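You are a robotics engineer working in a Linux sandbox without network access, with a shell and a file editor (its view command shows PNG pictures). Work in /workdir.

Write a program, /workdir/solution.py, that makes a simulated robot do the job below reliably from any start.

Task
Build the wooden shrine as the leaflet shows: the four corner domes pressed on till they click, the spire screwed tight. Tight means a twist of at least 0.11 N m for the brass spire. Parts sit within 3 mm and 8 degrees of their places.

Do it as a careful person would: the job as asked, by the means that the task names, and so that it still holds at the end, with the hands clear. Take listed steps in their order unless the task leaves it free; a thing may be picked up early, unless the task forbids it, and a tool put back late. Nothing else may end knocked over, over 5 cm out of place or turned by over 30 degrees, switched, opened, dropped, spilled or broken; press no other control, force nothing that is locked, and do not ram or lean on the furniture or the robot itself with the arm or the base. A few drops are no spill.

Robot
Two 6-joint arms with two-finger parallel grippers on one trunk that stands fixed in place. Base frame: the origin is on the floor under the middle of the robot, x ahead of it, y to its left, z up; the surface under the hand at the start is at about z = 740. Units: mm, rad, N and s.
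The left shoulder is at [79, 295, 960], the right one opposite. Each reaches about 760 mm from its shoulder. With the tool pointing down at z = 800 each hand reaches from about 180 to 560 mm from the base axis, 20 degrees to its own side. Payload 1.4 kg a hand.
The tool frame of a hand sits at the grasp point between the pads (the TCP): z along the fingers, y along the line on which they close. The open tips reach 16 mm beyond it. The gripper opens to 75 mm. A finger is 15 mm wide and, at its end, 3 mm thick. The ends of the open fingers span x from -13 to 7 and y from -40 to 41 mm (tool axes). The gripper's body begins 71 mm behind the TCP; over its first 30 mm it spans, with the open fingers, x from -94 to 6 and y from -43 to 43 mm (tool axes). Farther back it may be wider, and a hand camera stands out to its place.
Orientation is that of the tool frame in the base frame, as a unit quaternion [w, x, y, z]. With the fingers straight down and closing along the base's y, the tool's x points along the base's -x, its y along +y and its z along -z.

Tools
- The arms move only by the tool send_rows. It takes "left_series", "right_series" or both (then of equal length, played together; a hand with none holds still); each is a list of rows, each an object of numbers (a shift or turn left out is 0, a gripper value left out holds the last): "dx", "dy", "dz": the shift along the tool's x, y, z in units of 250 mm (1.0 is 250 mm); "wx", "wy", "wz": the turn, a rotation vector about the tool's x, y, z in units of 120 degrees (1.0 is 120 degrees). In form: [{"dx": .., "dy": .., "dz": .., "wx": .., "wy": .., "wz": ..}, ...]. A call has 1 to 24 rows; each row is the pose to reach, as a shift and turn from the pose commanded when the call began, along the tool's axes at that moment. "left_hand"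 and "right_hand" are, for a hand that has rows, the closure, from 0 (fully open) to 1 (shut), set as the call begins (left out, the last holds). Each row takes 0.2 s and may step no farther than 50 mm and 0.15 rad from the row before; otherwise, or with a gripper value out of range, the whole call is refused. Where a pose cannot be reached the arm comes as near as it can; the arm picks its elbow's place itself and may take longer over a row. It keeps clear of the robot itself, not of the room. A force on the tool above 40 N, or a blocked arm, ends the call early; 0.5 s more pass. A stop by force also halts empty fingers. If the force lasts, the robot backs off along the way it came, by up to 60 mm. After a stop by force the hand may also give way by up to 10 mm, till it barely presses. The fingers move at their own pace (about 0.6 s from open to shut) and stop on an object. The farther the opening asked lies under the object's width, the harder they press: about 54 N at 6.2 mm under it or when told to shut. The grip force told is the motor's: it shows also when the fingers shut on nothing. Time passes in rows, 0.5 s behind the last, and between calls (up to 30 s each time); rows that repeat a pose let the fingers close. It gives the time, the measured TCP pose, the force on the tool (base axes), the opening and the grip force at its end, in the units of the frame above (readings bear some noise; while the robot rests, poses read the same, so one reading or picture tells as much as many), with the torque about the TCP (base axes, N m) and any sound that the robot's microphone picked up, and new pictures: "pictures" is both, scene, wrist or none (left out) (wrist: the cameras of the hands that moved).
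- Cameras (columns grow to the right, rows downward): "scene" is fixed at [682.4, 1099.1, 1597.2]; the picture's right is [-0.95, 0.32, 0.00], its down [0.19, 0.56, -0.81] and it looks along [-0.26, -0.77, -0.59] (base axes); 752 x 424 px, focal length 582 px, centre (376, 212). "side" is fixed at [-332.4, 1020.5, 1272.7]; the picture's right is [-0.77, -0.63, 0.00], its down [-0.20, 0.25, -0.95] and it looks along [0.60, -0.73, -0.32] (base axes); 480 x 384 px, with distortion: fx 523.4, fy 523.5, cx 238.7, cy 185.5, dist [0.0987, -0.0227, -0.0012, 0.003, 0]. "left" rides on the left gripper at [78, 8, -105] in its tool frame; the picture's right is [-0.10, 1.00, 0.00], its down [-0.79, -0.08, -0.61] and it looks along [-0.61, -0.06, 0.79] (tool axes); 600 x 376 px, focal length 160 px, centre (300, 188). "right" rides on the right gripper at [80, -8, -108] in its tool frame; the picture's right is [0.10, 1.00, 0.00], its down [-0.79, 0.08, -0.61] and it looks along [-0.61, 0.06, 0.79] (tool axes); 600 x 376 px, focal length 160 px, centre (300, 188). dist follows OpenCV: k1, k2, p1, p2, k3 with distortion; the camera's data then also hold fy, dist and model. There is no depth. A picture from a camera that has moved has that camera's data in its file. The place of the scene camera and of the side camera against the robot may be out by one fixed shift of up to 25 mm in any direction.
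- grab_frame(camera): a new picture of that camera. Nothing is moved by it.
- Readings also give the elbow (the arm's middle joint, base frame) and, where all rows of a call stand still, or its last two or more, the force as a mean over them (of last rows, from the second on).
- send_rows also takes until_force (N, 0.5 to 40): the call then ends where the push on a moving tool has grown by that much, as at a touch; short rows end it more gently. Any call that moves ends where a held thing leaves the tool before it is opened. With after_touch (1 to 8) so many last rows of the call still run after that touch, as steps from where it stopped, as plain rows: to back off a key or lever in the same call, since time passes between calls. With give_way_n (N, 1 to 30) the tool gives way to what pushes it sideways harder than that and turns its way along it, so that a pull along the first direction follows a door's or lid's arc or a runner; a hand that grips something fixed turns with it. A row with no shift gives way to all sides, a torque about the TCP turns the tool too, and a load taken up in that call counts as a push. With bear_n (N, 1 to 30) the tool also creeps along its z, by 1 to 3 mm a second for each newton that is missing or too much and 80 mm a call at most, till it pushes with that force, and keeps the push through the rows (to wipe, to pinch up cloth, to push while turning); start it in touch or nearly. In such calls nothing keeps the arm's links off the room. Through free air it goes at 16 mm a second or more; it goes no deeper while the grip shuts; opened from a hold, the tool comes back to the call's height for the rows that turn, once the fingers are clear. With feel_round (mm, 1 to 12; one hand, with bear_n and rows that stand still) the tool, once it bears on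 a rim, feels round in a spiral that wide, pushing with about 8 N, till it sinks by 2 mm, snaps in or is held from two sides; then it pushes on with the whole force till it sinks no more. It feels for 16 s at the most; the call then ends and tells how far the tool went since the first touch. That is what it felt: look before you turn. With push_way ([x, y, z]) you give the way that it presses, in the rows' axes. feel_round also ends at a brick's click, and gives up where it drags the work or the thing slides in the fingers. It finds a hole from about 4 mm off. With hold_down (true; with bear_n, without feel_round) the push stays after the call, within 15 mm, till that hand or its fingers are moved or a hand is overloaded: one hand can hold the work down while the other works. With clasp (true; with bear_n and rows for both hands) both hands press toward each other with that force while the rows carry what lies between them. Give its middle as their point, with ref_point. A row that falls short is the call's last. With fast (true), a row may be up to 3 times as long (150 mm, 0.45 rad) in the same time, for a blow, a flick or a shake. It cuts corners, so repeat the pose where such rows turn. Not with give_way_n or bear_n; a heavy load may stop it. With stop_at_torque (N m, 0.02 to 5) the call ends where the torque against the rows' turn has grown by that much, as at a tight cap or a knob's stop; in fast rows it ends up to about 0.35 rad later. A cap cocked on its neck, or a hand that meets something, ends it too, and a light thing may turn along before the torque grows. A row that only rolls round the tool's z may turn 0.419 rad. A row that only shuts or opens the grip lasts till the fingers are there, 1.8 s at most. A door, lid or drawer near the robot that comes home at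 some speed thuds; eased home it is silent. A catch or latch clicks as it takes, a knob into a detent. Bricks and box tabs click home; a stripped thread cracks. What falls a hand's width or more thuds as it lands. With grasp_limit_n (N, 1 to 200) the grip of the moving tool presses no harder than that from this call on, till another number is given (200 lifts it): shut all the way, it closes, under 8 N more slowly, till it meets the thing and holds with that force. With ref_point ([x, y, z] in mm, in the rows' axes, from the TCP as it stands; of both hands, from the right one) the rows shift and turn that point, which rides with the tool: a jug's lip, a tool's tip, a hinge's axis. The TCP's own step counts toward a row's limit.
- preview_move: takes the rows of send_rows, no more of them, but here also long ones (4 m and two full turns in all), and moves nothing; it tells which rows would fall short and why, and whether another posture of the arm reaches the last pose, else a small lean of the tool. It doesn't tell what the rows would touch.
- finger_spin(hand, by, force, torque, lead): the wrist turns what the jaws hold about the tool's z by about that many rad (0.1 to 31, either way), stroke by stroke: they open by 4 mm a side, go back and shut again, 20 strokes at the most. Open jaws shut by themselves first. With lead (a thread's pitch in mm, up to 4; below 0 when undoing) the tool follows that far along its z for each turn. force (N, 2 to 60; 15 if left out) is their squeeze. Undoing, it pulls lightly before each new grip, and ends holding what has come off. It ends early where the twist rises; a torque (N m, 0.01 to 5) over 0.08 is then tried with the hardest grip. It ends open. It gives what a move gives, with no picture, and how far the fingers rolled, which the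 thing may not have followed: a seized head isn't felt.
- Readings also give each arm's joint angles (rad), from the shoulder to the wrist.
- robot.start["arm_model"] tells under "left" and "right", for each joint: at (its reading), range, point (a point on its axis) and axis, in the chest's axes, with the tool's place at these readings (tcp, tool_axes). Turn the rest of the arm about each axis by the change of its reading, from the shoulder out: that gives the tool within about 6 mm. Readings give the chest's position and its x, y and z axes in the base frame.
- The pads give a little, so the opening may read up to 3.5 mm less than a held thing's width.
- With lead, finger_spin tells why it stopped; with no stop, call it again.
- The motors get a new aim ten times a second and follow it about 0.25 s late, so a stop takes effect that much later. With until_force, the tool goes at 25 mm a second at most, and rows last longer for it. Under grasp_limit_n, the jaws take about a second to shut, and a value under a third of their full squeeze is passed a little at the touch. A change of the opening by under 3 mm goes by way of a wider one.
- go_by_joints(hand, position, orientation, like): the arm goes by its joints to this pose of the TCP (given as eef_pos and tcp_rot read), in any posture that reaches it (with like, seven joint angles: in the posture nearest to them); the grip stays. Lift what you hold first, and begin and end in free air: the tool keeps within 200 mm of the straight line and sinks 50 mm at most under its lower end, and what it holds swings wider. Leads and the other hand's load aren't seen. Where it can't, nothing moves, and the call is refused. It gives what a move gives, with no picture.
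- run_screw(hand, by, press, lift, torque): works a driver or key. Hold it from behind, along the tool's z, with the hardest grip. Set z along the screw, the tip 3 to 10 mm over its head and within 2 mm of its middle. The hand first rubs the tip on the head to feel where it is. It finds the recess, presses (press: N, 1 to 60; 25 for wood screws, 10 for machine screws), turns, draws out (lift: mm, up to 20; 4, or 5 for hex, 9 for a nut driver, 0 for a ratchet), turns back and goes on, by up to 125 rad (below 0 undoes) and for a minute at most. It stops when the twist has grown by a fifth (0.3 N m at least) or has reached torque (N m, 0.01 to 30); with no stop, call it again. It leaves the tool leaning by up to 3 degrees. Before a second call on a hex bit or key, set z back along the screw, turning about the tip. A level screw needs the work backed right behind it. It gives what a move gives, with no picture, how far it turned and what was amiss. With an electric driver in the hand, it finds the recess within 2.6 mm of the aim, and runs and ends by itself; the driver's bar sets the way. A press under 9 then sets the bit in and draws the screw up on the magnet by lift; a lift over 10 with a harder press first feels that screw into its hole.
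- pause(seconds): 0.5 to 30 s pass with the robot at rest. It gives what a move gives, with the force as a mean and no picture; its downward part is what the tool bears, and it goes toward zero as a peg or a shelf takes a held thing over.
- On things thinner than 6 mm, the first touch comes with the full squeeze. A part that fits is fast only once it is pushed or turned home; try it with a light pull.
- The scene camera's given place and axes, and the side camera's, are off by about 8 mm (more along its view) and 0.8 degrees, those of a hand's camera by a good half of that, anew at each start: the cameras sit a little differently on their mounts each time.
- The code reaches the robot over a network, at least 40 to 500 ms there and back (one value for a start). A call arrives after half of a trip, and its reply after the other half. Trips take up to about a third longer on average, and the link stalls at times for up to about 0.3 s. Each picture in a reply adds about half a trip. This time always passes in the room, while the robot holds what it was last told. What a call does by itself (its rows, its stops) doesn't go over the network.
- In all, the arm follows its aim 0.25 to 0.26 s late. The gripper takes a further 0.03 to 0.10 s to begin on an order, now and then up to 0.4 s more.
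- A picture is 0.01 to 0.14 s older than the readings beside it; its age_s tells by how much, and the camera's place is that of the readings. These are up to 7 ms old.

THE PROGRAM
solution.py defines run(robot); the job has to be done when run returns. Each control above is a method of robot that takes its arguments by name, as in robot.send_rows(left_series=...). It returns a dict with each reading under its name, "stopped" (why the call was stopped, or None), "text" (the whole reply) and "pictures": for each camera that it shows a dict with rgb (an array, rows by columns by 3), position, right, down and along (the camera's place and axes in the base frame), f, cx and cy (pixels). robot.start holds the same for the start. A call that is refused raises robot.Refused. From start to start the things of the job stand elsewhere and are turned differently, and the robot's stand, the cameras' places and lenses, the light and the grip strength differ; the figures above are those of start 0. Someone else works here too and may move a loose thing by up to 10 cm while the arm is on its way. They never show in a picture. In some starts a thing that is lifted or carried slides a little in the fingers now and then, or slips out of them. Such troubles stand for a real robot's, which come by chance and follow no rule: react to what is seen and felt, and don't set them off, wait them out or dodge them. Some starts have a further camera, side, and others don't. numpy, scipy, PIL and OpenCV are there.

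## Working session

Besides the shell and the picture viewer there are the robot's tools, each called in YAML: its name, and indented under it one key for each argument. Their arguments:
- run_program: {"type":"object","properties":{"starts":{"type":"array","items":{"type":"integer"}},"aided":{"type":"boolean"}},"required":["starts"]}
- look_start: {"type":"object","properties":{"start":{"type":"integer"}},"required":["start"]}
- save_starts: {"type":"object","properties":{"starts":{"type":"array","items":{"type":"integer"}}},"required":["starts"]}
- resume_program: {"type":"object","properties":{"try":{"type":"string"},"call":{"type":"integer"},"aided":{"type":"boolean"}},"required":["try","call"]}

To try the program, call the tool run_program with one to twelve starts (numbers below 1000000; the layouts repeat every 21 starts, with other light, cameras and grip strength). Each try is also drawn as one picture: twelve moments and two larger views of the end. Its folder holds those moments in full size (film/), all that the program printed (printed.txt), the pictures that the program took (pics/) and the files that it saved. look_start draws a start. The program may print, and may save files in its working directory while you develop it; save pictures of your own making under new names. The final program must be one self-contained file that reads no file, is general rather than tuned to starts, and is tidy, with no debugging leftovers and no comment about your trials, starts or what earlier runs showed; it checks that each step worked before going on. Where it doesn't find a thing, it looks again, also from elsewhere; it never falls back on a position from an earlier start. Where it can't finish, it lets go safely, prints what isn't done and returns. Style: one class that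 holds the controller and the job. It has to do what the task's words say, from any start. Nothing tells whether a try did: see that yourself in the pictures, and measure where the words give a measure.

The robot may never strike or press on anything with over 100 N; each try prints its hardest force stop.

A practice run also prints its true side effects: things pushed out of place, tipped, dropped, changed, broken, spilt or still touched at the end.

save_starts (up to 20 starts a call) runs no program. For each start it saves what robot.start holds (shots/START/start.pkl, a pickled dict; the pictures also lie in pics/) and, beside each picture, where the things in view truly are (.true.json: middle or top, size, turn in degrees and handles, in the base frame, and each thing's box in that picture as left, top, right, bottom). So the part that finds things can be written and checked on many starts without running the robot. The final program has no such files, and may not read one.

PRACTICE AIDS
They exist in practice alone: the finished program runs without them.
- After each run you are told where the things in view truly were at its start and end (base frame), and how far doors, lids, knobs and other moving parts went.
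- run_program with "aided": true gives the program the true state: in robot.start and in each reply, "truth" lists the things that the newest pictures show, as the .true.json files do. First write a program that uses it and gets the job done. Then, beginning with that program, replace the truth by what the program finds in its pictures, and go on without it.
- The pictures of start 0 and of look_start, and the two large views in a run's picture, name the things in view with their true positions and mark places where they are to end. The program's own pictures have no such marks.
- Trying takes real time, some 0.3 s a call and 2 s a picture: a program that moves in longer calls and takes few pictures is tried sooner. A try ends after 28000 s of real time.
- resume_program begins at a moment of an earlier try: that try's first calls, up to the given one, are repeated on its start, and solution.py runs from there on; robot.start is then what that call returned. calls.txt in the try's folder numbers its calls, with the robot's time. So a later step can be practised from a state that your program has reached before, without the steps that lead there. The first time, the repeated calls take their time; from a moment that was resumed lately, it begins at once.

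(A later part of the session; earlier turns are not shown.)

```bash
cd /workdir/dev; cat src/g_handle.py src/h_job.py
```

```text
    # Handling.

    def forget(self, part):
        for arm in self.arms:
            arm.held = None if arm.held is part else arm.held
        part.last_seen = (None, self.place(part)) if part.parent in self.arms else (part.parent, part.local)
        part.parent = part.local = None

    def lose(self, part, why):
        self.forget(part)
        raise RuntimeError(f'the {part.kind.name} {why}')

    def confirm(self, arm, part, needed=0.36):
        if (self.look(arm, part)[0] or 0) < needed * (0.5 if part.kind in PLATES else 1) and part is not self.plinth:
            self.lose(part, 'is not where it was')

    def check_grip(self, arm):
        if arm.opening < 0.6 * arm.leg.width - 1.5:
            self.lose(arm.held, 'is not in the fingers')

    def approach(self, arm, part, local, opening):
        """Brings the tool to a pose near a part, and makes sure by sight that the part is still there."""
        expected = self.middle(part)
        self.travel(arm, self.place(part) @ local, opening)
        self.confirm(arm, part)
        shift = norm(self.middle(part) - expected)
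        if shift > 15:
            raise RuntimeError(f'the {part.kind.name} has been moved')
        arm.engaged = True
        if shift > 4:
            self.glide(arm, self.within_reach(arm, self.place(part) @ local))

    def take(self, part, leg, room=JAW_ROOM):
        arm = leg.arm
        arm.leg, leg.source, leg.tries, leg.clicks = leg, (part.parent, part.local), 0, self.clicks
        self.approach(arm, part, leg.hold @ STANDOFF, leg.width + room)
        self.steer(arm, self.place(part) @ leg.hold @ pose(-(14 if part is self.plinth else 7) * Z), within=3, tries=2)
        self.confirm(arm, part, 0.2)
        self.steer(arm, self.place(part) @ leg.hold, tries=4)
        self.grip(arm, 0)
        if arm.opening < 0.6 * leg.width - 1.5:
            raise RuntimeError(f'the fingers have missed the {part.kind.name}')
        offset = twist(pose(-PAD) @ inverse(self.tool(arm)) @ self.place(part) @ leg.hold @ pose(PAD)) * [1, 0, 1, 0, 1, 0]
        self.assume(part, arm, pose(PAD + offset[:3], offset[3:]) @ pose(-PAD) @ inverse(leg.hold), 0)
        rock = 2 if part.kind.symmetry == ROUND else 0.5
        self.doubt(part, spread_about(inverse(part.local) @ pose(PAD), (1, 0.4, 1), (rock, 1 + rock / 2, rock)))
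        arm.held = part

    def lift(self, arm, height):
        self.steer(arm, self.within_reach(arm, pose(height * Z) @ self.tool(arm)), within=4, tries=2)
        self.check_grip(arm)
        self.look(arm, arm.held)

    def let_go(self, arm, base):
        """Eases off, opens the fingers and draws back."""
        part = arm.held
        self.glide(arm, self.tool(arm), force=0.5 + ROOF_WEIGHT * (part is self.roof))
        place = self.place(part)
        self.assume(part, base, inverse(self.place(base)) @ place, level_spread(part.kind.shape, place, 2, 3))
        arm.held = None
        self.grip(arm, arm.leg.width + JAW_ROOM)
        self.draw_back(arm)

    def draw_back(self, arm):
        arm.engaged = False
        self.glide(arm, self.within_reach(arm, pose(4 * Z) @ self.tool(arm) @ STANDOFF), pace=9)

    def set_down(self, arm):
        part, place = arm.held, arm.leg.goal
        self.travel(arm, pose(22 * Z) @ place @ inverse(part.local))
        self.look(arm, part)
        self.check_grip(arm)
        tool, point = place @ inverse(part.local), moved(part.local, part.kind.shape.middle)
        self.steer(arm, pose(7 * Z) @ tool, point, 2)
        self.glide(arm, pose(-2 * Z) @ tool, point, 1, 3)
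        self.let_go(arm, None)
        self.register(part, self.resting(part.kind, part.local))
        self.confirm(arm, part)

    def misfit(self, part, step):
        """How far a part is from a step's place: sideways, upward, and by angle. Also the place itself."""
        local = inverse(self.place(step.base)) @ self.place(part)
        goals = step.goal @ about(Z, np.arange(step.kind.symmetry) * 2 * np.pi / step.kind.symmetry)
        goal = max(goals, key=lambda goal: (goal * local)[:3, :3].sum())
        shift = moved(local, step.kind.shape.middle) - moved(goal, step.kind.shape.middle)
        angle = twist(inverse(goal) @ local)[3:5 if step.kind.symmetry == ROUND else 6]
        return record(aside=norm(shift[:2]), above=shift[2], angle=norm(angle) / DEG, goal=goal)

    def over_socket(self, arm, height):
        """The tool's pose with the held part so high over its place."""
        return self.place(arm.leg.step.base) @ pose(Z * height) @ arm.leg.goal @ inverse(arm.held.local)

    def line_up(self, arm, clear):
        """Brings the held part by sight to just over its socket, by way of a height at which it is clear of it."""
        part, step = arm.held, arm.leg.step
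        for number, height in enumerate((clear, step.depth + 5, step.depth + 5, None)):
            self.look(arm, part, step.base)
            self.check_grip(arm)
            miss = self.place(part)[:3, 3] - (self.over_socket(arm, step.depth + 5) @ part.local)[:3, 3]
            if number and norm(miss * [1, 1, 0.25]) < 0.3 + 1.2 * number:
                return
            if height:
                self.steer(arm, self.within_reach(arm, self.over_socket(arm, height)), part.local[:3, 3], 1.2)
        raise RuntimeError(f'the {part.kind.name} cannot be lined up')

    def sink(self, arm, tool):
        """Lowers a part that has entered its socket for as long as it follows, and gives the height that is left."""
        part, step = arm.held, arm.leg.step
        point, up = part.local[:3, 3], self.place(step.base)[:3, 2]
        before = step.depth
        while True:
            height = (moved(self.tool(arm), point) - moved(tool, point)) @ up
            if height > before - 3 or before < step.depth and height < 3:
                return height
            if part.kind in TIERS and height < step.depth - 8 <= before:
                self.grip(arm, 0, LOOSE_GRIP)
            self.glide(arm, pose(up * (height - 9 if height > 11 else -1)) @ tool, point, 1, 4)
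            before = height

    def stir(self, arm, tool):
        """Lowers the held part. Where it stalls it is circled, leaning into its socket. Tells if it has gone in."""
        step, point = arm.leg.step, arm.held.local[:3, 3]
        foot, up = moved(tool, point), self.place(step.base)[:3, 2]
        lean = 0 if step.kind is ROOF else -2.5 if step.kind in (*TIERS, DOME, SPIRE) else 2.5
        enough = step.depth - 9 if step.kind in TIERS else 3
        sight = unit(foot - moved(tool, EYE)) * [1, 1, 0]
        centre, phase, radius = np.zeros(3), self.random.uniform(0, 2 * np.pi), 1 if step.kind is ROOF else 2.2
        self.glide(arm, pose(up * (step.depth - 4)) @ tool, point, 0.3, 3)
        for half in range(5):
            height = self.sink(arm, tool)
            if height < enough:
                return True
            inside, start = height < step.depth - 3, moved(self.tool(arm), point)
            angles = (half + np.arange(1, 8)[:, None] / 7) * np.pi
            ways = (X * np.cos(angles + phase) + Y * np.sin(angles + phase)) * ramp(angles, 0, 1.2)
            shifts = (ways + 0.5 * np.outer(ways @ sight, sight)) * (1.5 if inside else radius)
            spins = np.cross(Z, ways) * (1 if inside else lean) + Z * np.sin(2.3 * angles)
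            offsets = pose(foot + centre + shifts + up * min(height - 1, step.depth), spins * DEG) @ pose(-foot)
            self.guide(arm, offsets @ tool, point, 3 if step.kind is DOME else 1.5 + inside * half / 2)
            end = moved(self.tool(arm), point)
            centre -= 0.4 * (end - foot - 0.6 * shifts[-1]) * [1, 1, 0]
            radius = min(radius * np.clip((2 + 0.7 * half) / (norm((end - start)[:2]) + 0.1), 0.7, 1.3), 4.5)
        return self.sink(arm, tool) < enough

    def insert(self, arm):
        """Comes to the held part's place from the roomiest side, and works the part in."""
        part, step = arm.held, arm.leg.step
        clear = step.depth + (18 if part.kind in TIERS else 6)
        tools = pose(12 * np.array([0 * X, X, -X, Y, -Y])) @ self.within_reach(arm, self.over_socket(arm, clear + 14))
        room = gaps(self.arm_blocks(arm, self.angles_for(arm, tools), arm.opening), self.obstacles(), 9)
        self.travel(arm, tools[room.argmax()])
        for attempt in range(4):
            self.line_up(arm, clear)
            if self.stir(arm, pose(self.random.normal(0, (0.4, 0.4, 0)) * attempt) @ self.over_socket(arm, 0)):
                return self.leave_fitted(arm)
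            self.doubt(part, self.leeway(part) * 0.15 ** 2)
            self.lift(arm, clear + 7 - self.misfit(part, step).above)
        raise RuntimeError(f'the {part.kind.name} does not go in')

    def leave_fitted(self, arm):
        """Lets go of a part in its socket and checks that it stays. A dome is first pressed till it clicks."""
        part, step = arm.held, arm.leg.step
        for force in (5, 8) if part.kind is DOME else ():
            if self.clicks <= arm.leg.clicks:
                self.glide(arm, self.over_socket(arm, -1), part.local[:3, 3], force)
        self.look(arm, part, step.base)
        self.let_go(arm, step.base)
        self.assume(part, step.base, self.misfit(part, step).goal, spread_about(np.eye(4), 0.7, 1))
        self.confirm(arm, part)

    def deliver(self, arm):
        """Ends the leg of a held part. After repeated setbacks, the part goes back to where it was taken from."""
        leg = arm.leg
        leg.tries += 1
        if leg.tries > PATIENCE:
            base, leg.goal = leg.source
            leg.step = base and record(kind=arm.held.kind, base=base, goal=leg.goal, depth=10)
        if leg.step:
            self.insert(arm)
        else:
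            self.set_down(arm)

    def carry(self, part, leg):
        part.failures += 0.5
        self.take(part, leg)
        self.lift(leg.arm, 24)
        self.deliver(leg.arm)
        part.failures -= 0.5

    def reseat(self, step):
        """Pinches a fitted part once more, to set it straight or to press it home."""
        leg = self.plan(step.part, step)
        if leg is None:
            raise RuntimeError(f'the fitted {step.kind.name} is out of reach')
        self.take(step.part, leg, JAW_ROOM * (2 if step.kind is SCREEN else 1))
        leg.goal = self.misfit(step.part, step).goal
        self.steer(leg.arm, self.over_socket(leg.arm, 0), tries=1)
        self.leave_fitted(leg.arm)

    def rake(self, part, stroke):
        """Sets a fingertip on a flat part, pulls it along, and looks where it has got to."""
        arm, local = stroke.arm, inverse(self.place(part)) @ stroke.tool
        self.approach(arm, part, inverse(self.place(part)) @ pose(25 * Z) @ stroke.tool, 0)
        tool = pose(moved(self.place(part) @ local, stroke.point) - moved(stroke.tool, stroke.point)) @ stroke.tool
        self.steer(arm, pose(7 * Z) @ tool, stroke.point, 3)
        for shift, force in ((-Z, 1), (-Z, 3), (stroke.way - Z, 3), (stroke.way, 0), (stroke.way + 25 * Z, 0)):
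            self.glide(arm, pose(shift) @ tool, stroke.point, force, 5)
        arm.engaged = False
        part.local = stroke.place
        self.forget(part)
        self.search([part])

    def plan_strokes(self, part):
        """The arm, the hold and the range of turns about the spire's axis that suit best."""
        costs = self.hold_costs(part, self.place(part), 5).reshape(2, ROUND, -1)
        worst = np.maximum.accumulate([np.roll(costs, count, 1) for count in range(11)])[1:]
        worst += 9 / np.arange(1, 11)[:, None, None, None]
        count, number, hold = np.unravel_index(worst.argmin(), (10, 2, len(SPIRE.holds)))
        if np.isinf(worst.min()):
            raise RuntimeError('the spire cannot be turned')
        return self.arms[number], SPIRE.holds[hold], (count + 1) * 15 * DEG

    def screw(self, step):
        """Turns the spire stroke by stroke till the twist is well over what the same turn takes with open fingers."""
        part = step.part
        arm, hold, stroke = self.plan_strokes(part)
        turns = np.linspace(0, -stroke, 2 * int(stroke / 0.18) + 3)[1:].reshape(-1, 2)

        def roll(angles):
            lead = pose(0.5 * (moved(arm.aim, PAD) - moved(arm.reading, PAD)))
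            self.send(arm, [lead @ self.readings_for(arm, tool) for tool in self.place(part) @ about(Z, angles) @ hold])
            return arm.torque[2]

        self.approach(arm, part, hold @ STANDOFF, 44)
        self.steer(arm, self.place(part) @ hold)
        tight = np.median([roll(angles) for angles in turns]) + TIGHT_TWIST
        stalls = 0
        for _ in range(int(1.5 * THREAD / stroke) + 2):
            roll(turns.ravel()[::-1])
            self.look(arm, part, self.roof)
            self.steer(arm, self.place(part) @ hold, within=1.2)
            self.grip(arm, 0)
            if arm.opening < 15:
                self.lose(part, 'is not in the fingers')
            for angles in turns:
                step.turned += stroke / len(turns)
                if roll(angles) > tight:
                    stalls += 1 if step.turned < 0.8 * THREAD else 3
                    break
            self.grip(arm, 44)
            if stalls >= 3:
                return self.draw_back(arm)
        raise RuntimeError('the spire does not come tight')

    # The job.

    def rehearse(self, place):
        """How awkward the steps would be with the plinth at this pose, wherever the loose parts may lie."""
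        kept = [(thing, thing.parent, thing.local) for thing in self.things]
        for part in self.parts:
            part.local = part.local if part.parent else None
        self.plinth.local, total = place, 0
        for part, step in zip(self.parts, self.steps):
            sort, target = part.kind, self.place(step.base) @ step.goal
            costs = self.reach_costs(sort, target[None], step.depth + 6)[0]
            if sort.symmetry < ROUND:
                self.add_crowding(costs, part, target, step.depth + 6)
            if part.parent:
                costs = by_family(sort, costs) + by_family(sort, self.hold_costs(part, self.place(part), 20))
            else:
                costs = costs[:, (target @ sort.holds)[:, 2, 2] < -0.72]
            total += np.clip(costs.min() - 3, 0, 8 if sort is PILLAR else 40)
            part.parent, part.local = step.base, step.goal
        for thing, parent, local in kept:
            thing.parent, thing.local = parent, local
        return total

    def in_the_way(self, place):
        """The things that the plinth would meet as it slides to a pose."""
        body = moved(pose(6 * Z) @ between(self.plinth.local, place, 15, 0.15), PLINTH.blocks)
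        return [thing for thing in self.known() if thing is not self.plinth
                and gaps(body, moved(self.place(thing), thing.kind.blocks), 10).min() < (4 if thing is self.board else 9)]

    def choose_site(self, home):
        """The pose for the plinth, within a short slide of where it first stood, at which the steps are easiest."""
        options = [(self.rehearse(self.plinth.local) - LEG_COST, self.plinth.local)]
        shifts = [0 * X, *moved(about(Z, np.arange(90, 271, 45) * DEG), 42 * X)]
        for shift, yaw in product(shifts, (0, -12, 12, -24, 24)) if options[0][0] > 0 else ():
            place = pose(shift) @ home @ about(Z, yaw * DEG)
            blockers = self.in_the_way(place)
            if self.board not in blockers and self.beyond_board(moved(place, PLINTH.blocks)).max() < 5:
                options.append((self.rehearse(place) + abs(yaw) / 12 + 4 * len(blockers), place))
        return min(options, key=lambda option: option[0])[1]

    def lay_aside(self, part, spot):
        leg = self.plan(part, self.steps[self.parts.index(part)], spot)
        if leg is None:
            raise RuntimeError(f'the {part.kind.name} cannot be laid aside')
        self.carry(part, leg)

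    def slide_plinth(self, place):
        if len(between(self.plinth.local, place, 8, 0.08)) > 1:
            for part in self.in_the_way(place):
                if part in self.parts:
                    self.lay_aside(part, place[:3, 3])
            start, leg = self.plinth.local, self.plan(self.plinth, record(base=None, goal=place, depth=0))
            if leg is None:
                raise RuntimeError('the plinth is out of reach')
            self.take(self.plinth, leg)
            try:
                self.steer(leg.arm, place @ inverse(start) @ self.tool(leg.arm), within=4)
            finally:
                leg.arm.trim = np.zeros(6)
                self.let_go(leg.arm, None)
                self.register(self.plinth, self.plinth.local, [self.snap(leg.arm)])

    def make_room(self, part):
        """Brings a part within reach, by pulling it nearer or by laying aside the fewest parts that are in the way."""
        stroke = part.parent is None and part.kind in (SEAT, *TIERS) and self.plan_rake(part)
        if stroke:
            return self.rake(part, stroke)
        spot = self.middle(part)
        others = [other for other in self.parts if other is not part and other.local is not None
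                  and other.parent in (None, self.board) and other.kind not in PLATES]
        others = sorted(others, key=lambda other: norm(self.middle(other) - spot))[:5]
        group = min((group for count in range(5) for group in combinations(others, count)),
                    key=lambda group: self.hold_costs(part, self.place(part), 20, *group).min() + LEG_COST * len(group))
        if not group:
            self.lose(part, 'is out of reach')
        for other in group:
            self.lay_aside(other, spot)

    def choose(self, step):
        """The free part of the step's kind that is nearest to its place. A missing one is searched for."""
        used = [other.part for other in self.steps if other.done]
        free = [part for part in self.parts if part.kind is step.kind and part not in used]
        if all(part.local is None for part in free):
            self.search(free[:1])
        free = [part for part in free if part.local is not None]
        if not free:
            raise RuntimeError(f'the {step.kind.name} is nowhere to be seen')
        return min(free, key=lambda part: norm(self.place(part)[:3, 3] - (self.place(step.base) @ step.goal)[:3, 3]))

    def do_step(self, step):
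        """Brings a part to the step's place, in as many legs as it takes, till it is seen to sit there."""
        for _ in range(7):
            part = step.part = self.choose(step)
            miss = self.misfit(part, step)
            if miss.aside < 2.8 and abs(miss.above) < 2.5 and miss.angle < 7:
                self.assume(part, step.base, miss.goal, spread_about(np.eye(4), 0.4, 0.3))
                if step.kind is SPIRE:
                    self.screw(step)
                step.done = True
                return
            leg = self.plan(part, step)
            if leg:
                self.carry(part, leg)
            else:
                self.make_room(part)
        raise RuntimeError(f'the {step.kind.name} does not sit right')

    def fasten_domes(self):
        """Presses the fitted domes once more, the latest first, while one has not clicked or has popped off again."""
        fitted = [step for step in self.steps if step.kind is DOME and step.done]
        for step in fitted[::-1]:
            if self.clicks < len(fitted):
                self.persist(self.reseat, step, attempts=2)

    def review(self):
        """Looks at the fitted parts from two sides. The step of one that has left its place is open again."""
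        fitted = [step for step in self.steps if step.done and step.kind is not ROOF]
        things = self.plinth, *[step.part for step in fitted]
        scores = [self.inspect(self.middle(self.plinth) + 80 * Z, 270, (-0.8, side, 0.7), *things)[1:] for side in (0.6, -0.6)]
        for step, marks in zip(fitted, zip(*scores)):
            if max((mark for mark in marks if mark is not None), default=1) < 0.12:
                step.done = False
                self.forget(step.part)

    def free_hands(self):
        """Ends what the hands were doing when a setback came."""
        for arm in self.arms:
            if arm.held:
                self.grip(arm, 0)
                self.check_grip(arm)
                self.deliver(arm)
            elif arm.engaged:
                self.grip(arm, max(arm.opening, arm.leg.width + JAW_ROOM if arm.leg else 0))
                self.draw_back(arm)

    def persist(self, task, *arguments, attempts=8):
        """Takes a task up again after each setback, and tells whether it has been done."""
        for _ in range(attempts):
            try:
                self.free_hands()
                lost = [part for part in self.parts if part.last_seen is not None]
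                if lost:
                    self.search(lost)
                task(*arguments)
                return True
            except RuntimeError as setback:
                print(f'Setback: {setback}.')
        return False

    def survey(self):
        return (all(self.persist(self.calibrate, arm, attempts=3) for arm in self.arms)
                and self.persist(self.find_board, attempts=4) and self.persist(self.find_leaflet, attempts=4)
                and self.persist(self.find_slab, self.plinth, [DARK], 43, attempts=4)
                and self.persist(self.search, self.parts, attempts=3))

    def build_storey(self, steps):
        """Does steps in their order. A small part that fails gets a second turn after the others."""
        for _ in range(2):
            for step in steps:
                if not step.done and not self.persist(self.do_step, step) and step.kind in (ROOF, *TIERS):
                    return False
                if step.kind is DOME:
                    self.fasten_domes()
            self.persist(self.review, attempts=2)
            if all(step.done for step in steps):
                return True
        return False

    def build(self):
        if not self.survey():
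            return
        home = self.plinth.local
        for _ in range(2):
            self.persist(self.slide_plinth, self.choose_site(home), attempts=4)
        screen, roof = (next(step for step in self.steps if step.kind is sort) for sort in (SCREEN, ROOF))
        if self.build_storey(self.steps[:self.steps.index(roof)]):
            self.persist(self.reseat, screen, attempts=2)
            self.build_storey(self.steps)
            for _ in range(2):
                self.fasten_domes()

    def finish(self):
        """Puts back what is still held, takes the hands clear and tells what is not done."""
        for arm in self.arms:
            if arm.held:
                arm.leg.tries = PATIENCE
        for arm in self.arms:
            if not self.persist(self.park, arm, attempts=3) and arm.held:
                with suppress(RuntimeError):
                    self.let_go(arm, None)
        left = [f'the {step.kind.name} is not fitted' for step in self.steps if not step.done]
        if self.clicks < sum(step.done for step in self.steps if step.kind is DOME):
            left.append('not every dome has clicked on')
        print('Not done: ' + '; '.join(left) + '.' if left else 'The shrine is built.')


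def run(robot):
    builder = ShrineBuilder(robot)
    try:
        builder.build()
    finally:
        builder.finish()
```

```bash
cd /workdir/dev; cat runner.py; echo ------; cat dbg.py; echo ------; cat ed.py; echo -----; cat build.py; ls /workdir /workdir/dev; ls /workdir/tries 2>/dev/null | tail -20
```

```text
import sys; sys.path.insert(0,'/workdir/dev')
from dbg import go
def run(robot):go(robot,cap=260)
------
import os;os.environ['OPENBLAS_NUM_THREADS']='1'
import sys,time,pickle,io,traceback
import shrine
from shrine import *
from rec import *
Record=SimpleNamespace
cv2.setNumThreads(1)
np.set_printoptions(precision=1,suppress=True,linewidth=190)
KINDS={k:v for k,v in vars(shrine).items() if isinstance(v,Record) and hasattr(v,'holds')}
KINDS.update({f'T{i}':t for i,t in enumerate(TIERS)})
CONST={**KINDS,**{k+'.s':v.shape for k,v in KINDS.items()}}
IDS={id(v):k for k,v in CONST.items()}
class P(pickle.Pickler):
    def persistent_id(s,o):return IDS.get(id(o))
class U(pickle.Unpickler):
    def persistent_load(s,k):return CONST[k]
def pdesc(T):return f"{T[:3,3]} y{np.degrees(np.arctan2(T[1,0],T[0,0])):.0f} t{np.degrees(np.arccos(np.clip(T[2,2],-1,1))):.1f}"
def short(a):
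    if isinstance(a,Record):
        if hasattr(a,'score'):return f"<{a.score:.2f} {a.size:.0f} {pdesc(a.place) if getattr(a,'place',None) is not None else ''}{' loose'*getattr(a,'loose',0)}>"
        if hasattr(a,'hold'):return f"<{a.arm.name} w{a.width:.0f} c{a.cost:.1f} last={bool(a.step)} {pdesc(a.goal)} lean{np.degrees(np.arccos(-.99999*(a.goal@a.hold)[2,2])):.0f}>"
        if hasattr(a,'way'):return f'{a.arm.name} {pdesc(a.tool)} {a.way} {pdesc(a.place)}'
        if hasattr(a,'aside'):return f'aside {a.aside:.1f} above {a.above:.1f} angle {a.angle:.1f}'
        if hasattr(a,'place'):return pdesc(a.place)
        if hasattr(a,'rgb'):return f"v{a.n}"
        return getattr(a,'name',None) or a.kind.name+str((a.index-120)//6-3 if hasattr(a,'index') else '')
    if isinstance(a,np.ndarray):return pdesc(a) if a.shape==(4,4) else str(a)
    if isinstance(a,(list,tuple)):return '['+' '.join(map(short,a))+']'
    if isinstance(a,float):return f'{a:.2f}'
    return str(a)
class Debug(ShrineBuilder):
    def __init__(s,robot,out='out.txt',save=True):
        s.out=open(out,'w') if isinstance(out,str) else out;s.save=save;s.base=0;s.depth=0;s.notes=[]
        s.vf=open('views.pkl','wb') if save else None
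        super().__init__(robot)
    def say(s,*a):print(s.robot.n+s.base,*[short(x) for x in a],file=s.out,flush=True)
    def state(s,views=False):
        d={k:v for k,v in vars(s).items() if k not in('robot','out','vf','save','base')}
        if not views:d['views']=[]
        return d
    def checkpoint(s,tag):
        s.say('==',tag,f'cpu {time.process_time():.0f} clock',s.robot.last['clock'])
        if s.save:P(open(f'cp{s.robot.n+s.base}.pkl','wb')).dump(s.state())
    def restore(s,run,n):
        vars(s).update(U(open(f'/workdir/runs/{run}/cp{n}.pkl','rb')).load());s.base=n
        for a in s.arms:vars(a).setdefault('leg',None);vars(a).setdefault('engaged',False)
        for st,S in zip(s.steps,STEPS):vars(st).setdefault('turned',0);st.goal=S[2];st.depth=S[3]
    def snap(s,arm):
        s.flush_view();v=super().snap(arm);v.n=s.robot.n+s.base;s.__class__.cur=v;return v
    cur=None
    def flush_view(s):
        v=s.cur;s.__class__.cur=None
        if v is not None and s.vf:
            cam=s.camera(v.arm,v.angles)[0]
            P(s.vf).dump(dict(n=v.n,i=v.n-s.base,arm=v.arm.name,camera=cam,tool=s.chain(v.arm,v.angles)[0],hand=v.hand,ground=v.arm.ground,bodies={t.index:(t.kind.shape,s.place(t)) for t in s.known()}));s.vf.flush()
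    def send(s,*a,**k):
        s.flush_view();super().send(*a,**k)
        if hasattr(s,'tq'):s.tq.append('|' if len(a)>2 else '%.0f'%(100*a[0].torque[2]))
    def read(s,reply):
        super().read(reply)
        for l in reply['text'].splitlines():
            if l.startswith('heard'):s.say(l)
    def persist(s,task,*a,**k):
        name=task.__name__
        if name in s.stop_at or name=='do_step' and s.steps.index(a[0]) in s.stop_at:s.checkpoint('stop');raise TimeoutError('stop')
        if name in('do_step','slide_plinth','review','reseat'):
            s.robot.limit=min(s.total,s.robot.last['clock']+s.cap+250*(name=='do_step' and a[0].kind in(SPIRE,LAMP)))
            s.checkpoint({'slide_plinth':'surveyed','do_step':'step'}.get(name,name)+(f' {s.steps.index(a[0])} {a[0].kind.name}' if name in('do_step','reseat') else ''))
        if name=='park':s.robot.limit=s.robot.last['clock']+100
        return super().persist(task,*a,**k)
    stop_at=();cap=260;total=2600
    def track(s,view,thing,*a,**k):
        rel=lambda:inverse(s.camera(view.arm,view.angles)[0])@s.place(thing)@pose(thing.kind.shape.middle)
        s.refresh(view);A=rel();r=super().track(view,thing,*a,**k);d=twist(inverse(A)@rel())
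        t=f"{thing.kind.name[:4]}:{r or 0:.2f}/{norm(d[:3]):.1f}/{norm(d[3:])/DEG:.1f}"
        if s.depth:s.notes.append(t)
        else:s.say('track',view,t)
        return r
    def stir(s,arm,tool):
        s.ref=tool;step=arm.leg.step;s.path.clear();s.path.append('%.1f,%.1f,%.1f'%tuple(s.place(arm.held)[:3,3]-(tool@arm.held.local)[:3,3]))
        try:r=super().stir(arm,tool)
        finally:del s.ref
        s.say('stir',step.kind.name,r,*s.path);s.path.clear();return r
    path=[]
    def guide(s,arm,tools,point,force):
        r=super().guide(arm,tools,point,force)
        if hasattr(s,'ref'):s.path.append('~'*(len(tools)==7)+'%.1f,%.1f,%.1f'%tuple(moved(s.tool(arm),point)-moved(s.ref,point)))
        return r
    def screw(s,step):
        s.tq=[]
        try:return super().screw(step)
        finally:s.say('screw',step.turned,*s.tq);del s.tq
    def misfit(s,*a):
        r=super().misfit(*a)
        if r.aside<30 and short(r)!=getattr(s,'lm',0):s.lm=short(r);s.say(r)
        return r
    def look(s,arm,*t):
        s.depth=1;s.notes=[]
        try:return super().look(arm,*t)
        finally:s.depth=0;s.say('look',arm.name[0],*s.notes)
def spy(name,args=()):
    def f(s,*a,**k):
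        r=getattr(ShrineBuilder,name)(s,*a,**k)
        s.say(name,*[a[i] for i in args if i<len(a)],'->',r);return r
    f.__name__=name
    if hasattr(ShrineBuilder,name):setattr(Debug,name,f)
for n,a in dict(identify=(0,1,2),register=(0,1),plan=(0,),take=(0,),follow=(1,),plan_strokes=(),plan_rake=(0,),choose_site=(),lay_aside=(0,)).items():spy(n,a)
shrine.print=lambda *a:None
def go(robot,resume=None,stop_at=(),cap=260,total=2600,then=None):
    b=Debug(Recorder(robot));b.robot.limit=620;Debug.stop_at=stop_at;Debug.cap=cap;Debug.total=total
    shrine.print=lambda m:b.say('RAISED' if m.startswith('Setback') else 'FAIL' if m.startswith('Not') else 'OK',m.replace('Setback: ',''))
    try:
        if resume:b.restore(*resume);b.robot.limit=1e9;Debug.survey=lambda s:True
        if any(s.done for s in b.steps):Debug.choose_site=lambda s,h:s.plinth.local
        if then:then(b)
        else:b.build();b.finish()
    except (RuntimeError,TimeoutError) as e:print(e);b.say('FAIL',e)
    except Exception:b.say(traceback.format_exc());print(traceback.format_exc()[-300:])
    b.flush_view();b.checkpoint('end')
    print(sum(s.done for s in b.steps),b.clicks,round(time.process_time()))
------
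import glob
def rep(old,new,files=None,all=False):
    hits=[p for p in (files or sorted(glob.glob('/workdir/dev/src/*.py'))) if old in open(p).read()]
    n=sum(open(p).read().count(old) for p in hits)
    if n!=1 and not(all and n):print('!! MATCHES',n,repr(old[:80]));return
    for p in hits:s=open(p).read();open(p,'w').write(s.replace(old,new))
def fn(text):
    """replace whole functions/methods by name; '# after X' first line inserts a new one"""
    import re
    for blk in re.split(r'\n@@\n',text.strip('\n')):
        after=None
        if blk.startswith('# after '):after,blk=blk.split('\n',1);after=after[8:]
        delete=blk.startswith('# delete ')
        name=blk[9:].strip() if delete else after or re.search(r'def (\w+)',blk).group(1)
        for p in sorted(glob.glob('/workdir/dev/src/*.py')):
            L=open(p).read().split('\n')
            I=[i for i,l in enumerate(L) if re.match(rf'(    )?def {name}\(',l)]
            if I:
                i=I[0];ind=len(L[i])-len(L[i].lstrip());j=i+1
                while j<len(L) and(not L[j].strip() or len(L[j])-len(L[j].lstrip())>ind):j+=1
                while not L[j-1].strip():j-=1
                if L[i-1].strip()=='@staticmethod':i-=1
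                gap=['']*(1 if ind else 2)
                if delete:L[i-len(gap):j]=[]
                elif after:L[j:j]=gap+blk.split('\n')
                else:L[i:j]=blk.split('\n')
                open(p,'w').write('\n'.join(L));break
        else:print('!! NO FUNCTION',name)
-----
import glob,sys
src=''.join(open(f).read() for f in sorted(glob.glob('/workdir/dev/src/*.py')))
open('/workdir/dev/shrine.py','w').write(src)
if len(sys.argv)>1:open('/workdir/solution.py','w').write(src)
/workdir:
dev
lst.py
lst2.py
mont.py
pics
runs
shots
solution.py
start0
tri.py
v

/workdir/dev:
X0.pkl
__pycache__
an1.py
an2.py
at.py
boot.py
build.py
cal1.py
cal2.pkl
cal2.py
cal3.py
cal4.py
cal5.py
cal6.py
cal_007_start0.pkl
cal_007_start1.pkl
cal_007_start12.pkl
ck.py
col.py
db.py
dbg.py
dims.py
e1.py
ed.py
er.py
exp.py
fe.py
fin.py
fk.py
fr.py
geo.py
gfit.py
hand.py
held.py
kfit.py
kin.py
leaf.py
lg.py
maps.py
mv.py
o1
o2
pics0.pkl
pics1.pkl
pics2.pkl
probe.py
rec.py
room.py
runner.py
short.pkl
show.py
shrine.py
side.py
sl.py
sm.py
src
src_023
sv.py
t1.py
t2.py
t3.py
t4.py
t5.py
t6.py
t7.py
t8.py
tm.py
tmp.py
tr.py
```

```bash
cd /workdir/dev; for f in sm.py lg.py tr.py er.py sl.py fin.py sv.py at.py; do echo "--- $f"; cat $f; done
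```

```text
--- sm.py
"""sm.py NNN [starts]: summary of a batch"""
import sys,re,glob
for d in sorted(glob.glob(f'/workdir/runs/{sys.argv[1]}_*'),key=lambda d:int(d.split('start')[-1])):
    if len(sys.argv)>2 and d.split('start')[-1] not in sys.argv[2:]:continue
    o=[];last=None
    for l in open(d+'/out.txt'):
        w=l.split()
        if len(w)<2:continue
        if w[1]=='stir':o.append(w[2][:2]+str(l.count('~'))+('!' if 'False' in l else ''))
        elif 'RAISED' in l and w[1]=='RAISED' or w[1] in('FAIL',) or 'Error' in l:
            m=l.split('RAISED')[-1].strip().replace('the ','')[:60]
            if m!=last:o.append(f'[{w[0]} {m}]')
            last=m
        elif w[1]=='==':
            last=None
            if w[2] in('surveyed','end'):o.append('T'+w[-1][:-3])
        elif w[1]=='heard:':o.append(''.join(x[0].upper() for x in w[2:]))
        elif w[1] in('plan_rake','OK'):o.append(w[1])
        elif w[1]=='screw':o.append('screw'+w[2])
        elif w[1]=='plan' and 'last=False' in l:o.append('+')
    print(d.split('start')[-1]+':',*o)
--- lg.py
"""lg.py RUN a b: compact log"""
import sys,re,glob
r=sys.argv[1];run=r if '_' in r else sorted(glob.glob(f'/workdir/runs/*_start{r}'))[-1].split('/')[-1]
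a,b=(int(sys.argv[2]),int(sys.argv[3])) if len(sys.argv)>3 else (0,1e9)
full='f' in sys.argv
out=[]
for l in open(f'/workdir/runs/{run}/out.txt'):
    l=l.rstrip()
    m=re.match(r'(\d+) (\S+)',l)
    if m and not a<=int(m[1])<=b:continue
    if not full:
        if m and m[2] in('take','follow','recover','track') and 'RAISED' not in l or 'do_step -> None' in l:continue
        l=re.sub(r' boar:\S+','',l)
        l=re.sub(r'(\w\w)\w*:0?\.?(\d\d|1\.00)/',r'\1\2/',l).replace('look ','')
    if m and m[2]=='press' and out and ' press ' in out[-1]:out[-1]+=' '+l.split('-> ')[-1];continue
    out.append(l[:200])
print('\n'.join(out))
--- tr.py
"""tr.py RUN a b [name]: aims and readings per call"""
from sv import *
def rd(r,n):return pose(r[n+'_eef_pos'],Rotation.from_quat(np.roll(r[n+'_tcp_rot'],-1)).as_rotvec())
def trace(run):
    L=load(rundir(run));aim={n:rd(L[0][1],n) for n in('left','right')}
    for i,(a,r) in enumerate(L):
        if "position" in a:aim[a["hand"]]=pose(a["position"],Rotation.from_quat(np.roll(a["orientation"],-1)).as_rotvec())
        for n in aim:
            if n+'_series' in a:
                v=np.array([a[n+'_series'][-1].get(k,0) for k in ROW_KEYS])*ROW_UNITS
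                aim[n]=rd(r,n) if r['stopped'] else aim[n]@pose(v[:3],v[3:])
                yield i,n,a,r,aim[n],rd(r,n)
if __name__=='__main__':
  for i,n,a,r,A,R in trace(sys.argv[1]):
    if int(sys.argv[2])<=i<=int(sys.argv[3]):
        S=inverse(pose((60,300 if n=='left' else -300,960)));qa,q=joint_angles(S@A),joint_angles(S@R)
        t=[t for t in r.get('truth') or [] if len(sys.argv)>4 and sys.argv[4] in t['name']]
        t=min(t,key=lambda t:norm(t['centre']-R[:3,3])) if t else None
        print(i,len(a[n+'_series']),R[:3,3],A[:3,3]-R[:3,3],'lag',(qa-q)/DEG,'F',np.array(r[n+'_contact_force']),f'room {joint_room(qa):.2f}' if joint_room(qa)<.1 else '',*([np.r_[t['centre'],t['tilt']]] if t else []))
--- er.py
"""er.py RUN a b PART: estimated against true pose of a part, in the plinth's frame"""
from sv import *
NAMES={0:'seat',1:'screen',2:'railing',3:'railing',4:'lamp',5:'lamp',6:'pillar',7:'pillar',8:'pillar',9:'pillar',10:'roof',15:'large',16:'middle',17:'small tow',19:'crest'}
run=rundir(sys.argv[1]);V=load_views(run);L=load(run);k=int(sys.argv[4]);pl=None
for n,d in V.items():
    T=L[d['i']][1]['truth'];pl=next((t for t in T if 'plinth' in t['name']),pl)
    if int(sys.argv[2])<=n<=int(sys.argv[3]) and 138+6*k in d['bodies']:
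        body,M=d['bodies'][138+6*k];rel=inverse(d['bodies'][120][1])@M
        e=moved(rel,body.middle);h=inverse(d['tool'])@M
        P=pose(np.array(pl['centre'])-17*Z,Z*(pl['yaw']+90)*DEG)
        ts=[(moved(inverse(P),t['centre']),t) for t in T if NAMES.get(k,'--') in t['name']]
        t=min(ts,key=lambda t:norm(t[0]-e)) if ts else None
        print(n,'est',e,f'tilt {np.arccos(rel[2,2])/DEG:.1f} yaw {twist(rel)[5]/DEG:.1f}','true',*((t[0],t[1]['tilt'],t[1]['yaw']-pl['yaw']) if t else ()),'in hand',h[:3,3],f'{np.arctan2(h[0,2],-h[2,2])/DEG:.1f}')
--- sl.py
"""sl.py NNN: errors of the estimate of held parts against the truth, in the plinth's frame"""
from sv import *
NAMES={0:'seat',1:'screen',2:'railing',3:'railing',4:'lamp',5:'lamp',6:'pillar',7:'pillar',8:'pillar',9:'pillar',10:'roof',15:'large',16:'middle',17:'small tow',19:'crest'}
for run in sorted(glob.glob(f'/workdir/runs/{sys.argv[1]}_*')):
    run=run.split('/')[-1]
    if len(sys.argv)>2 and run.split('start')[1] not in sys.argv[2:]:continue
    V=load_views(run);L=load(run);pl=None;seq=[];prev=None
    for n,d in V.items():
        r=L[d['i']][1];T=r['truth'];pl=next((t for t in T if 'plinth' in t['name']),pl)
        if r[d['arm']+'_gripper_force']<3 or r[d['arm']+'_opening']<1:prev=None;continue
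        k=min((k for k in range(20) if 138+6*k in d['bodies']),key=lambda k:norm(moved(d['bodies'][138+6*k][1],d['bodies'][138+6*k][0].points)-moved(d['tool'],PAD)).min())
        body,M=d['bodies'][138+6*k];rel=inverse(d['bodies'][120][1])@M;e=moved(rel,body.middle);h=inverse(d['tool'])@M
        if prev is None:seq.append([n,STEPS[k][0].name[:6],False]);prev=h
        ch=twist(pose(-PAD)@h@inverse(prev)@pose(PAD));prev=h
        if norm(ch[:3])>2 or norm(ch[3:])>4*DEG:seq[-1].append(f'<{norm(ch[:3]):.0f}mm {norm(ch[3:])/DEG:.0f}deg>');seq[-1][2]=True
        P=pose(np.array(pl['centre'])-17*Z,Z*(pl['yaw']+90)*DEG)
        ts=[(moved(inverse(P),t['centre']),t) for t in T if NAMES.get(k,'--') in t['name']]
        if ts:
            t=min(ts,key=lambda t:norm(t[0]-e));dt=t[1]['tilt']-np.arccos(rel[2,2]*.99999)/DEG
            if len(seq[-1])<9:seq[-1].append('%.0f,%.0f,%.0f/%.0f'%(*(t[0]-e),dt if abs(dt)<45 else 0))
            seq[-1][2]|=norm(t[0]-e)>3.5 and norm(e[:2])<110
    print(run,len(seq))
    for s in seq:
        if s[2]:print('  ',*s[:2],*s[3:])
--- fin.py
"""fin.py NNN: last true misfit of each part (mm in the plinth's frame)"""
from sv import *
NAMES={'seat':SEAT,'screen':SCREEN,'railing':RAILING,'lamp':LAMP,'pillar':PILLAR,'roof':ROOF,'large':TIERS[0],'middle':TIERS[1],'small tower':TIERS[2],'crest':CREST}
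def final(run):
    L=load(run);last={}
    for a,r in L:
        T=r.get('truth') or []
        pl=[t for t in T if 'plinth' in t['name']]
        if not pl:continue
        B=pose(np.array(pl[0]['centre'])-17*Z,Z*(pl[0]['yaw']+90)*DEG)
        for i,(sort,base,goal,_,_) in enumerate(STEPS):
            g=moved((pose((16,0,149)) if base is ROOF else np.eye(4))@goal,sort.shape.middle)
            for t in T:
                if any(k in t['name'] and s is sort for k,s in NAMES.items()):
                    d=moved(inverse(B),t['centre'])-g
                    if norm(d)<14:last[i]=(d,t['tilt'],(t['yaw']-pl[0]['yaw']+45)%90-45 if sort is not LAMP else 0)
    return last
if __name__=='__main__':
  for d in sorted(glob.glob(f'/workdir/runs/{sys.argv[1]}_*'),key=lambda d:int(d.split('start')[-1])):
    f=final(d.split('/')[-1])
    print(d.split('start')[-1],len(f),*[f"{STEPS[i][0].name[:6]}({v[0][0]:.0f},{v[0][1]:.0f},{v[0][2]:.0f} t{v[1]} y{v[2]:.0f})" for i,v in sorted(f.items()) if norm(v[0])>1.9 or v[1]>1 or abs(v[2])>3])
--- sv.py
"""sv.py RUN n1 n2 ... [s=scale] [c=l,t,r,b] [k=cols] [raw] [on=INDEX r=px]; a-b gives a range"""
from dbg import *
import geo,glob
def rundir(r):
    return r if '_' in r else sorted(glob.glob(f'/workdir/runs/*_start{r}'))[-1].split('/')[-1]
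def load_views(run):
    f=open(f'/workdir/runs/{run}/views.pkl','rb');L=load(run);V={}
    try:
        while 1:d=U(f).load();d['pic']=L[d['i']][1]['pictures'][d['arm']];V[d['n']]=d
    except (EOFError,KeyError,IndexError):return V
def mk(d):
    p=d['pic'];return Record(rgb=cv2.imdecode(p['rgb'],1),focal=p['f'],centre=np.array([p['cx'],p['cy']])-.5,camera=d['camera'],bodies={**d['bodies'],-1:(d['hand'],d['tool'])},n=d['n'])
def draw(v,sc=1.2,crop=(0,0,600,280),raw=False):
    l,t,r,b=crop;M=np.array([[sc,0,(.5-l)*sc-.5],[0,sc,(.5-t)*sc-.5]])
    im=cv2.warpAffine((255*(v.rgb/255.)**.75).astype('uint8')[...,::-1],M,(int((r-l)*sc),int((b-t)*sc)),flags=cv2.INTER_CUBIC)
    for i,(body,pl) in v.bodies.items():
        if i>=0 and not raw:
            for u,w in outline(v,body,pl,i).pixel@M[:,:2]+M[:,2]:cv2.circle(im,(int(u*16),int(w*16)),4,(0,255,0),-1,cv2.LINE_AA if sc>2.5 else cv2.LINE_8,4)
    cv2.putText(im,str(v.n),(3,13),0,.45,(255,0,0),1);return im
def rebuild(run,cp=None,lo=0):
    run=rundir(run);R=Replay(run);b=Debug(R,sys.stdout,False)
    cp=cp or min(int(f.split('cp')[-1][:-4]) for f in glob.glob(f'/workdir/runs/{run}/cp*.pkl'))
    b.restore(run,cp);b.base=0
    for i,(a,r) in enumerate(R.log[:cp+1]):
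        if i>lo and r['pictures']:
            R.n=i-1;arm=b.arms['right' in r['pictures']];arm.angles=TUCKED;b.views.append(b.snap(arm))
    return b
if __name__=='__main__':
    V=load_views(rundir(sys.argv[1]));o=dict(a.split('=') for a in sys.argv if '=' in a);ns=[]
    for a in sys.argv[2:]:
        if a[0].isdigit():lo,hi=(a.split('-')*2)[:2];ns+=[n for n in V if int(lo)<=n<=int(hi)]
    out=[];sc=float(o.get('s',1.2))
    for n in ns:
        v=mk(V[n]);c=eval(o.get('c','0,0,600,280'))
        if 'on' in o:
            i=120+6*(3+int(o['on']));R=int(o.get('r',50))
            if i in v.bodies:body,pl=v.bodies[i];u,w=project(v,moved(inverse(v.camera)@pl,body.middle))
            else:u,w=300,130
            c=(u-R,w-R,u+R,w+R)
        out.append(draw(v,sc,c,'raw' in sys.argv))
    geo.sheet(out,int(o.get('k',max(1,min(len(out),1450//out[0].shape[1])))))
--- at.py
"""at.py RUN x,y,z n1 n2 ... : crops about a point"""
from sv import *
V=load_views(rundir(sys.argv[1]));out=[];o=dict(a.split('=') for a in sys.argv if '=' in a);R=int(o.get('r',35))
for a in sys.argv[2:]:
    if ',' in a:p=np.array(eval(a),float)
    elif a.isdigit():
        v=mk(V[int(a)]);u,w=project(v,moved(inverse(v.camera),p));out.append(draw(v,float(o.get('s',3.4)),(u-R,w-R,u+R,w+R),'raw' in sys.argv))
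geo.sheet(out,min(6,len(out)))
```

```bash
cd /workdir/dev; python3 sm.py 026; cat rec.py; ls /workdir/runs | tail -14
```

```text
22: T339 T339 se1 ba5! ba5! ba5! ba5! [211 back screen does not go in.] ba5! ba5! ba5! [283 back screen cannot be lined up.] ba5! ba5! [343 343 FAIL out of time] T634
24: T309 T347 se0 ba4 ra1 ra0 la1 la0 pi1 pi0 pi0 pi0 ro0 do0 S S do0 S do1 S do0 + la0 + mi0 sm1 + sp0 P P screw19.49 cr0 S S OK T1534
25: T292 T292 se0 ba2 ra1 ra0 + + la5! la5! la5! la2 la0 pi1 pi2 pi1 pi1 [430 back screen is not where it was.] ro0 do0 S S do0 S do0 + P do5! do5! PP do5! [633 arm falls short.] [639 no free way for arm.] do5! do5! do5! do5! [713 dome does not go in.] do5! do5! [746 746 FAIL out of time] T1151
26: T265 + T331 se0 ba0 ra5! ra5! ra5! ra5! [270 railing does not go in.] ra5! ra5! ra5! ra5! [375 375 FAIL out of time] T645
27: T292 T292 se3 ba0 ra0 ra1 la0 la0 pi1 pi5 pi0 pi0 [333 back screen is not where it was.] ro2 do0 S + do0 S S do0 S do0 + la0 plan_rake + mi0 [621 small tier is not where it was.] sm0 sp1 P PP P screw19.66 cr0 S S S S OK T1635
31: T406 T406 se3 ba5! ba3 ra0 ra2 + + la4 la0 pi0 pi0 pi0 pi0 ro0 S do0 P S [569 dome cannot be lined up.] S do1 S do0 S do0 plan_rake plan_rake la0 mi0 [774 arm falls short.] sm0 sp0 PPP P screw19.49 cr0 S S S S OK T1863
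32: T285 T323 se1 ba4 ra3 ra1 la3 la0 pi0 pi0 pi1 pi1 + ro0 + do0 S do0 S do5! S do1 S do0 plan_rake plan_rake la1 mi0 sm1 + [648 arm falls short.] + sp1 screw19.33 cr5! cr5! cr5! cr5! [959 crest does not go in.] cr5! cr5! cr5! cr5! cr5! cr5! [1052 1052 FAIL out of time] T1828
33: T293 T293 se1 ba1 ra0 ra0 la2 la2 pi0 pi3 pi0 pi0 [341 back screen is not where it was.] ro0 S do0 do0 S S do0 + do0 S la0 mi2 [558 middle tier is not where it was.] sm0 sm0 sp1 P screw19.49 cr5 S OK T1516
35: T246 + T310 se0 ba5! ba3 ba5 [230 railing is not where it was.] ra5! ra1 ra0 la3 + la5! la1 pi1 pi0 pi0 pi0 [498 back screen is not where it was.] ro0 [565 stopped in row 9 (right hand): held thing left tool; command] [566 dome is not in fingers.] [605 dome is not where it was.] [627 stopped in row 7 (right hand): held thing left tool; command] [628 dome is not in fingers.] + [658 arm falls short.] S do0 S do0 do0 S S do1 + la1 [815 large tier is not where it was.] [847 middle tier cannot be lined up.] mi0 [868 middle tier is not where it was.] sm2 sp0 [921 spire is not where it was.] [1020 spire is nowhere to be seen.] [1218 1218 FAIL out of time] T1824
36: T262 + + [115 dome is not where it was.] + T404 se0 ba1 [204 railing is not where it was.] ra1 ra5! ra1 + T [274 stopped in row 12 (right hand): held thing left tool; comman] [275 lamp is not in fingers.] la1 [390 lamp is nowhere to be seen.] [625 625 FAIL out of time] T1235
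40: T245 T245 se5! se1 ba1 ra0 ra1 la1 + + la0 pi0 pi1 pi0 pi0 [376 back screen is not where it was.] ro1 S do0 P S do0 [491 dome is not where it was.] + S do0 [568 dome is not where it was.] [ValueError: ValueError: matmul: Input operand 1 does not have enough dim] T964
41: T266 T266 se1 ba0 ra1 ra0 la1 la1 pi1 pi1 pi1 pi2 [365 back screen is not where it was.] ro0 S do0 do0 [468 dome is not where it was.] S do0 [528 dome is not where it was.] [ValueError: ValueError: matmul: Input operand 1 does not have enough dim] T886
import pickle,cv2,numpy as np,time
class Recorder:
    def __init__(s,robot):
        s.r=robot;s.start=robot.start;s.Refused=robot.Refused;s.f=open('log.pkl','wb');s.n=0;s.put({},robot.start);s.last=robot.start
    def put(s,a,r):
        r=dict(r);r['pictures']={k:{**p,'rgb':cv2.imencode('.png',np.asarray(p['rgb']),[cv2.IMWRITE_PNG_COMPRESSION,1])[1]} for k,p in (r.get('pictures') or {}).items()}
        pickle.dump((a,r),s.f);s.f.flush()
    def send_rows(s,**a):
        if s.last['clock']>getattr(s,'limit',1e9):raise TimeoutError('out of time')
        s.last=r=s.r.send_rows(**a);s.n+=1;s.put(a,r);return r
    def grab_frame(s,**a):
        s.n+=1;r=s.r.grab_frame(**a);s.put(a,{**s.last,**r});return r
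def load(run):
    f=open(f'/workdir/runs/{run}/log.pkl','rb');out=[]
    try:
        while 1:out.append(pickle.load(f))
    except (EOFError,pickle.UnpicklingError):return out
def dec(r):
    r=dict(r);r['pictures']={k:{**p,'rgb':cv2.imdecode(p['rgb'],1)} for k,p in r['pictures'].items()};return r
class Replay:
    class Refused(Exception):pass
    def __init__(s,run):s.log=load(run);s.n=0;s.start=s.last=dec(s.log[0][1])
    def send_rows(s,**a):
        s.n+=1
        if s.n>=len(s.log):raise SystemExit('log ends')
        b,r=s.log[s.n]
        if set(a)!=set(b):raise SystemExit(f'diverged at {s.n} {set(a)} {set(b)}')
        s.last=dec(r);return s.last
    grab_frame=send_rows
def _gbj(s,**a):
    s.last=r=s.r.go_by_joints(**a);s.n+=1;s.put(a,r);return r
Recorder.go_by_joints=_gbj;Replay.go_by_joints=Replay.send_rows
025_start20
025_start34
026_start22
026_start24
026_start25
026_start26
026_start27
026_start31
026_start32
026_start33
026_start35
026_start36
026_start40
026_start41
```

```bash
cd /workdir/runs; grep -l "left the tool\|not in the fingers" */out.txt | tr '\n' ' '; echo; ls | sed 's/_start.*//' | uniq -c | tr '\n' ' '; cd ../dev; python3 lg.py 35 545 632 | cut -c1-170; cat ../runs/026_start35/printed.txt | head; ls ../runs/026_start35
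```

```text
023_start8/out.txt 023_start9/out.txt 026_start35/out.txt 026_start36/out.txt 
      1 003       1 004       1 005       1 006       3 007       1 008       1 009       1 010       1 011       1 012       1 013       1 014       2 015       1 016      12 017       4 018       2 019       2 020       1 021       6 022      12 023       1 024       8 025      12 026 547 l pl46/1.6/0.2 ro82/0.0/0.0
550 stir roof True -0.3,-0.9,26.9 -0.5,0.7,14.8 -0.6,0.5,4.0 0.8,-1.1,2.7
551 l pl61/2.5/0.2 ro78/0.0/0.0
554 aside 3.4 above 3.2 angle 0.4
555 l pl59/1.6/0.1 ro79/2.3/0.4
555 aside 0.8 above 1.8 angle 0.4
555 == step 11 dome cpu 195 clock 843.20
555 plan dome14 -> <right w23 c7.0 last=True [47. 58. 12.] y45 t0.0 lean40>
558 r pl65/1.6/0.2 ro00/0.0/0.0 do77/0.6/0.4
560 r pl64/0.5/0.0 ro00/0.0/0.0 do66/1.3/0.3
564 r pl66/3.0/0.3 ro00/0.0/0.0 do74/0.8/1.3
565 RAISED stopped in row 9 (right hand): the held thing left the tool; the commanded pose is now the measured one.
566 RAISED the dome is not in the fingers.
571 l pl78/2.2/0.2 ro66/1.2/0.4
574 r pl64/1.3/0.1 ro75/1.4/0.4
576 r
578 r pl00/0.0/0.0 ro00/0.0/0.0
580 r pl00/0.0/0.0 ro00/0.0/0.0
582 r pl49/0.7/0.3 ro72/1.3/0.1
584 r pl60/1.0/0.3 ro86/0.4/0.1
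586 r pl53/0.5/0.1 ro53/1.6/0.1
589 l pl71/2.5/0.1 ro70/0.6/0.2
591 l pl76/2.4/0.4 ro00/0.0/0.0
593 l pl00/0.0/0.0 ro00/0.0/0.0
595 l pl00/0.0/0.0 ro00/0.0/0.0
598 r pl70/1.7/0.4 ro52/0.8/0.1
600 r pl69/1.1/0.2 ro00/0.0/0.0
600 identify [v598 v600 v584 v591] dome [347.9 -52.6 749. ] -> <0.59 431 [343.1 -63.5 759.4] y70 t85.3>
603 l pl77/2.2/0.0 ro62/0.1/0.2
603 identify [v603 v600 v598 v591] dome [347.9   7.4 749. ] -> <0.61 495 [348.4   8.2 749.6] y7 t0.5>
603 register dome14 [348.4   8.2 749.6] y7 t0.5 -> None
603 plan dome12 -> <left w23 c7.1 last=True [47. 58. 12.] y15 t0.0 lean40>
605 l pl63/0.5/0.1 ro00/0.0/0.0 do02/0.0/0.0
605 RAISED the dome is not where it was.
607 l pl73/1.0/0.2 ro73/0.5/0.0
610 r pl59/1.6/0.2 ro45/0.9/0.2
612 r pl66/1.5/0.3 ro57/0.2/0.1
615 l pl70/1.5/0.1 ro00/0.0/0.0
615 identify [v612 v615 v610 v607] dome [348.2 -57.6 749. ] -> <0.56 481 [344.9 -64.1 758.2] y69 t85.1>
615 register dome12 [344.9 -64.1 758.2] y69 t85.1 -> None
615 plan dome12 -> <right w23 c10.2 last=True [47. 58. 12.] y-30 t0.0 lean70>
618 r pl46/2.7/0.4 ro68/0.8/0.0 do61/1.3/0.1
620 r pl51/0.5/0.2 ro00/0.0/0.0 do75/3.5/2.4
626 r pl44/0.0/0.0 ro00/0.0/0.0 do59/0.5/2.6
627 RAISED stopped in row 7 (right hand): the held thing left the tool; the commanded pose is now the measured one.
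628 RAISED the dome is not in the fingers.
out of time
18 4 280
calls.txt
cp1218.pkl
cp126.pkl
cp148.pkl
cp228.pkl
cp292.pkl
cp315.pkl
cp338.pkl
cp392.pkl
cp419.pkl
cp444.pkl
cp467.pkl
cp488.pkl
cp492.pkl
cp522.pkl
cp555.pkl
cp683.pkl
cp709.pkl
cp733.pkl
cp762.pkl
cp821.pkl
cp874.pkl
cp900.pkl
cp94.pkl
film
film.png
log.pkl
out.txt
pics
printed.txt
solution.py
views.pkl
```

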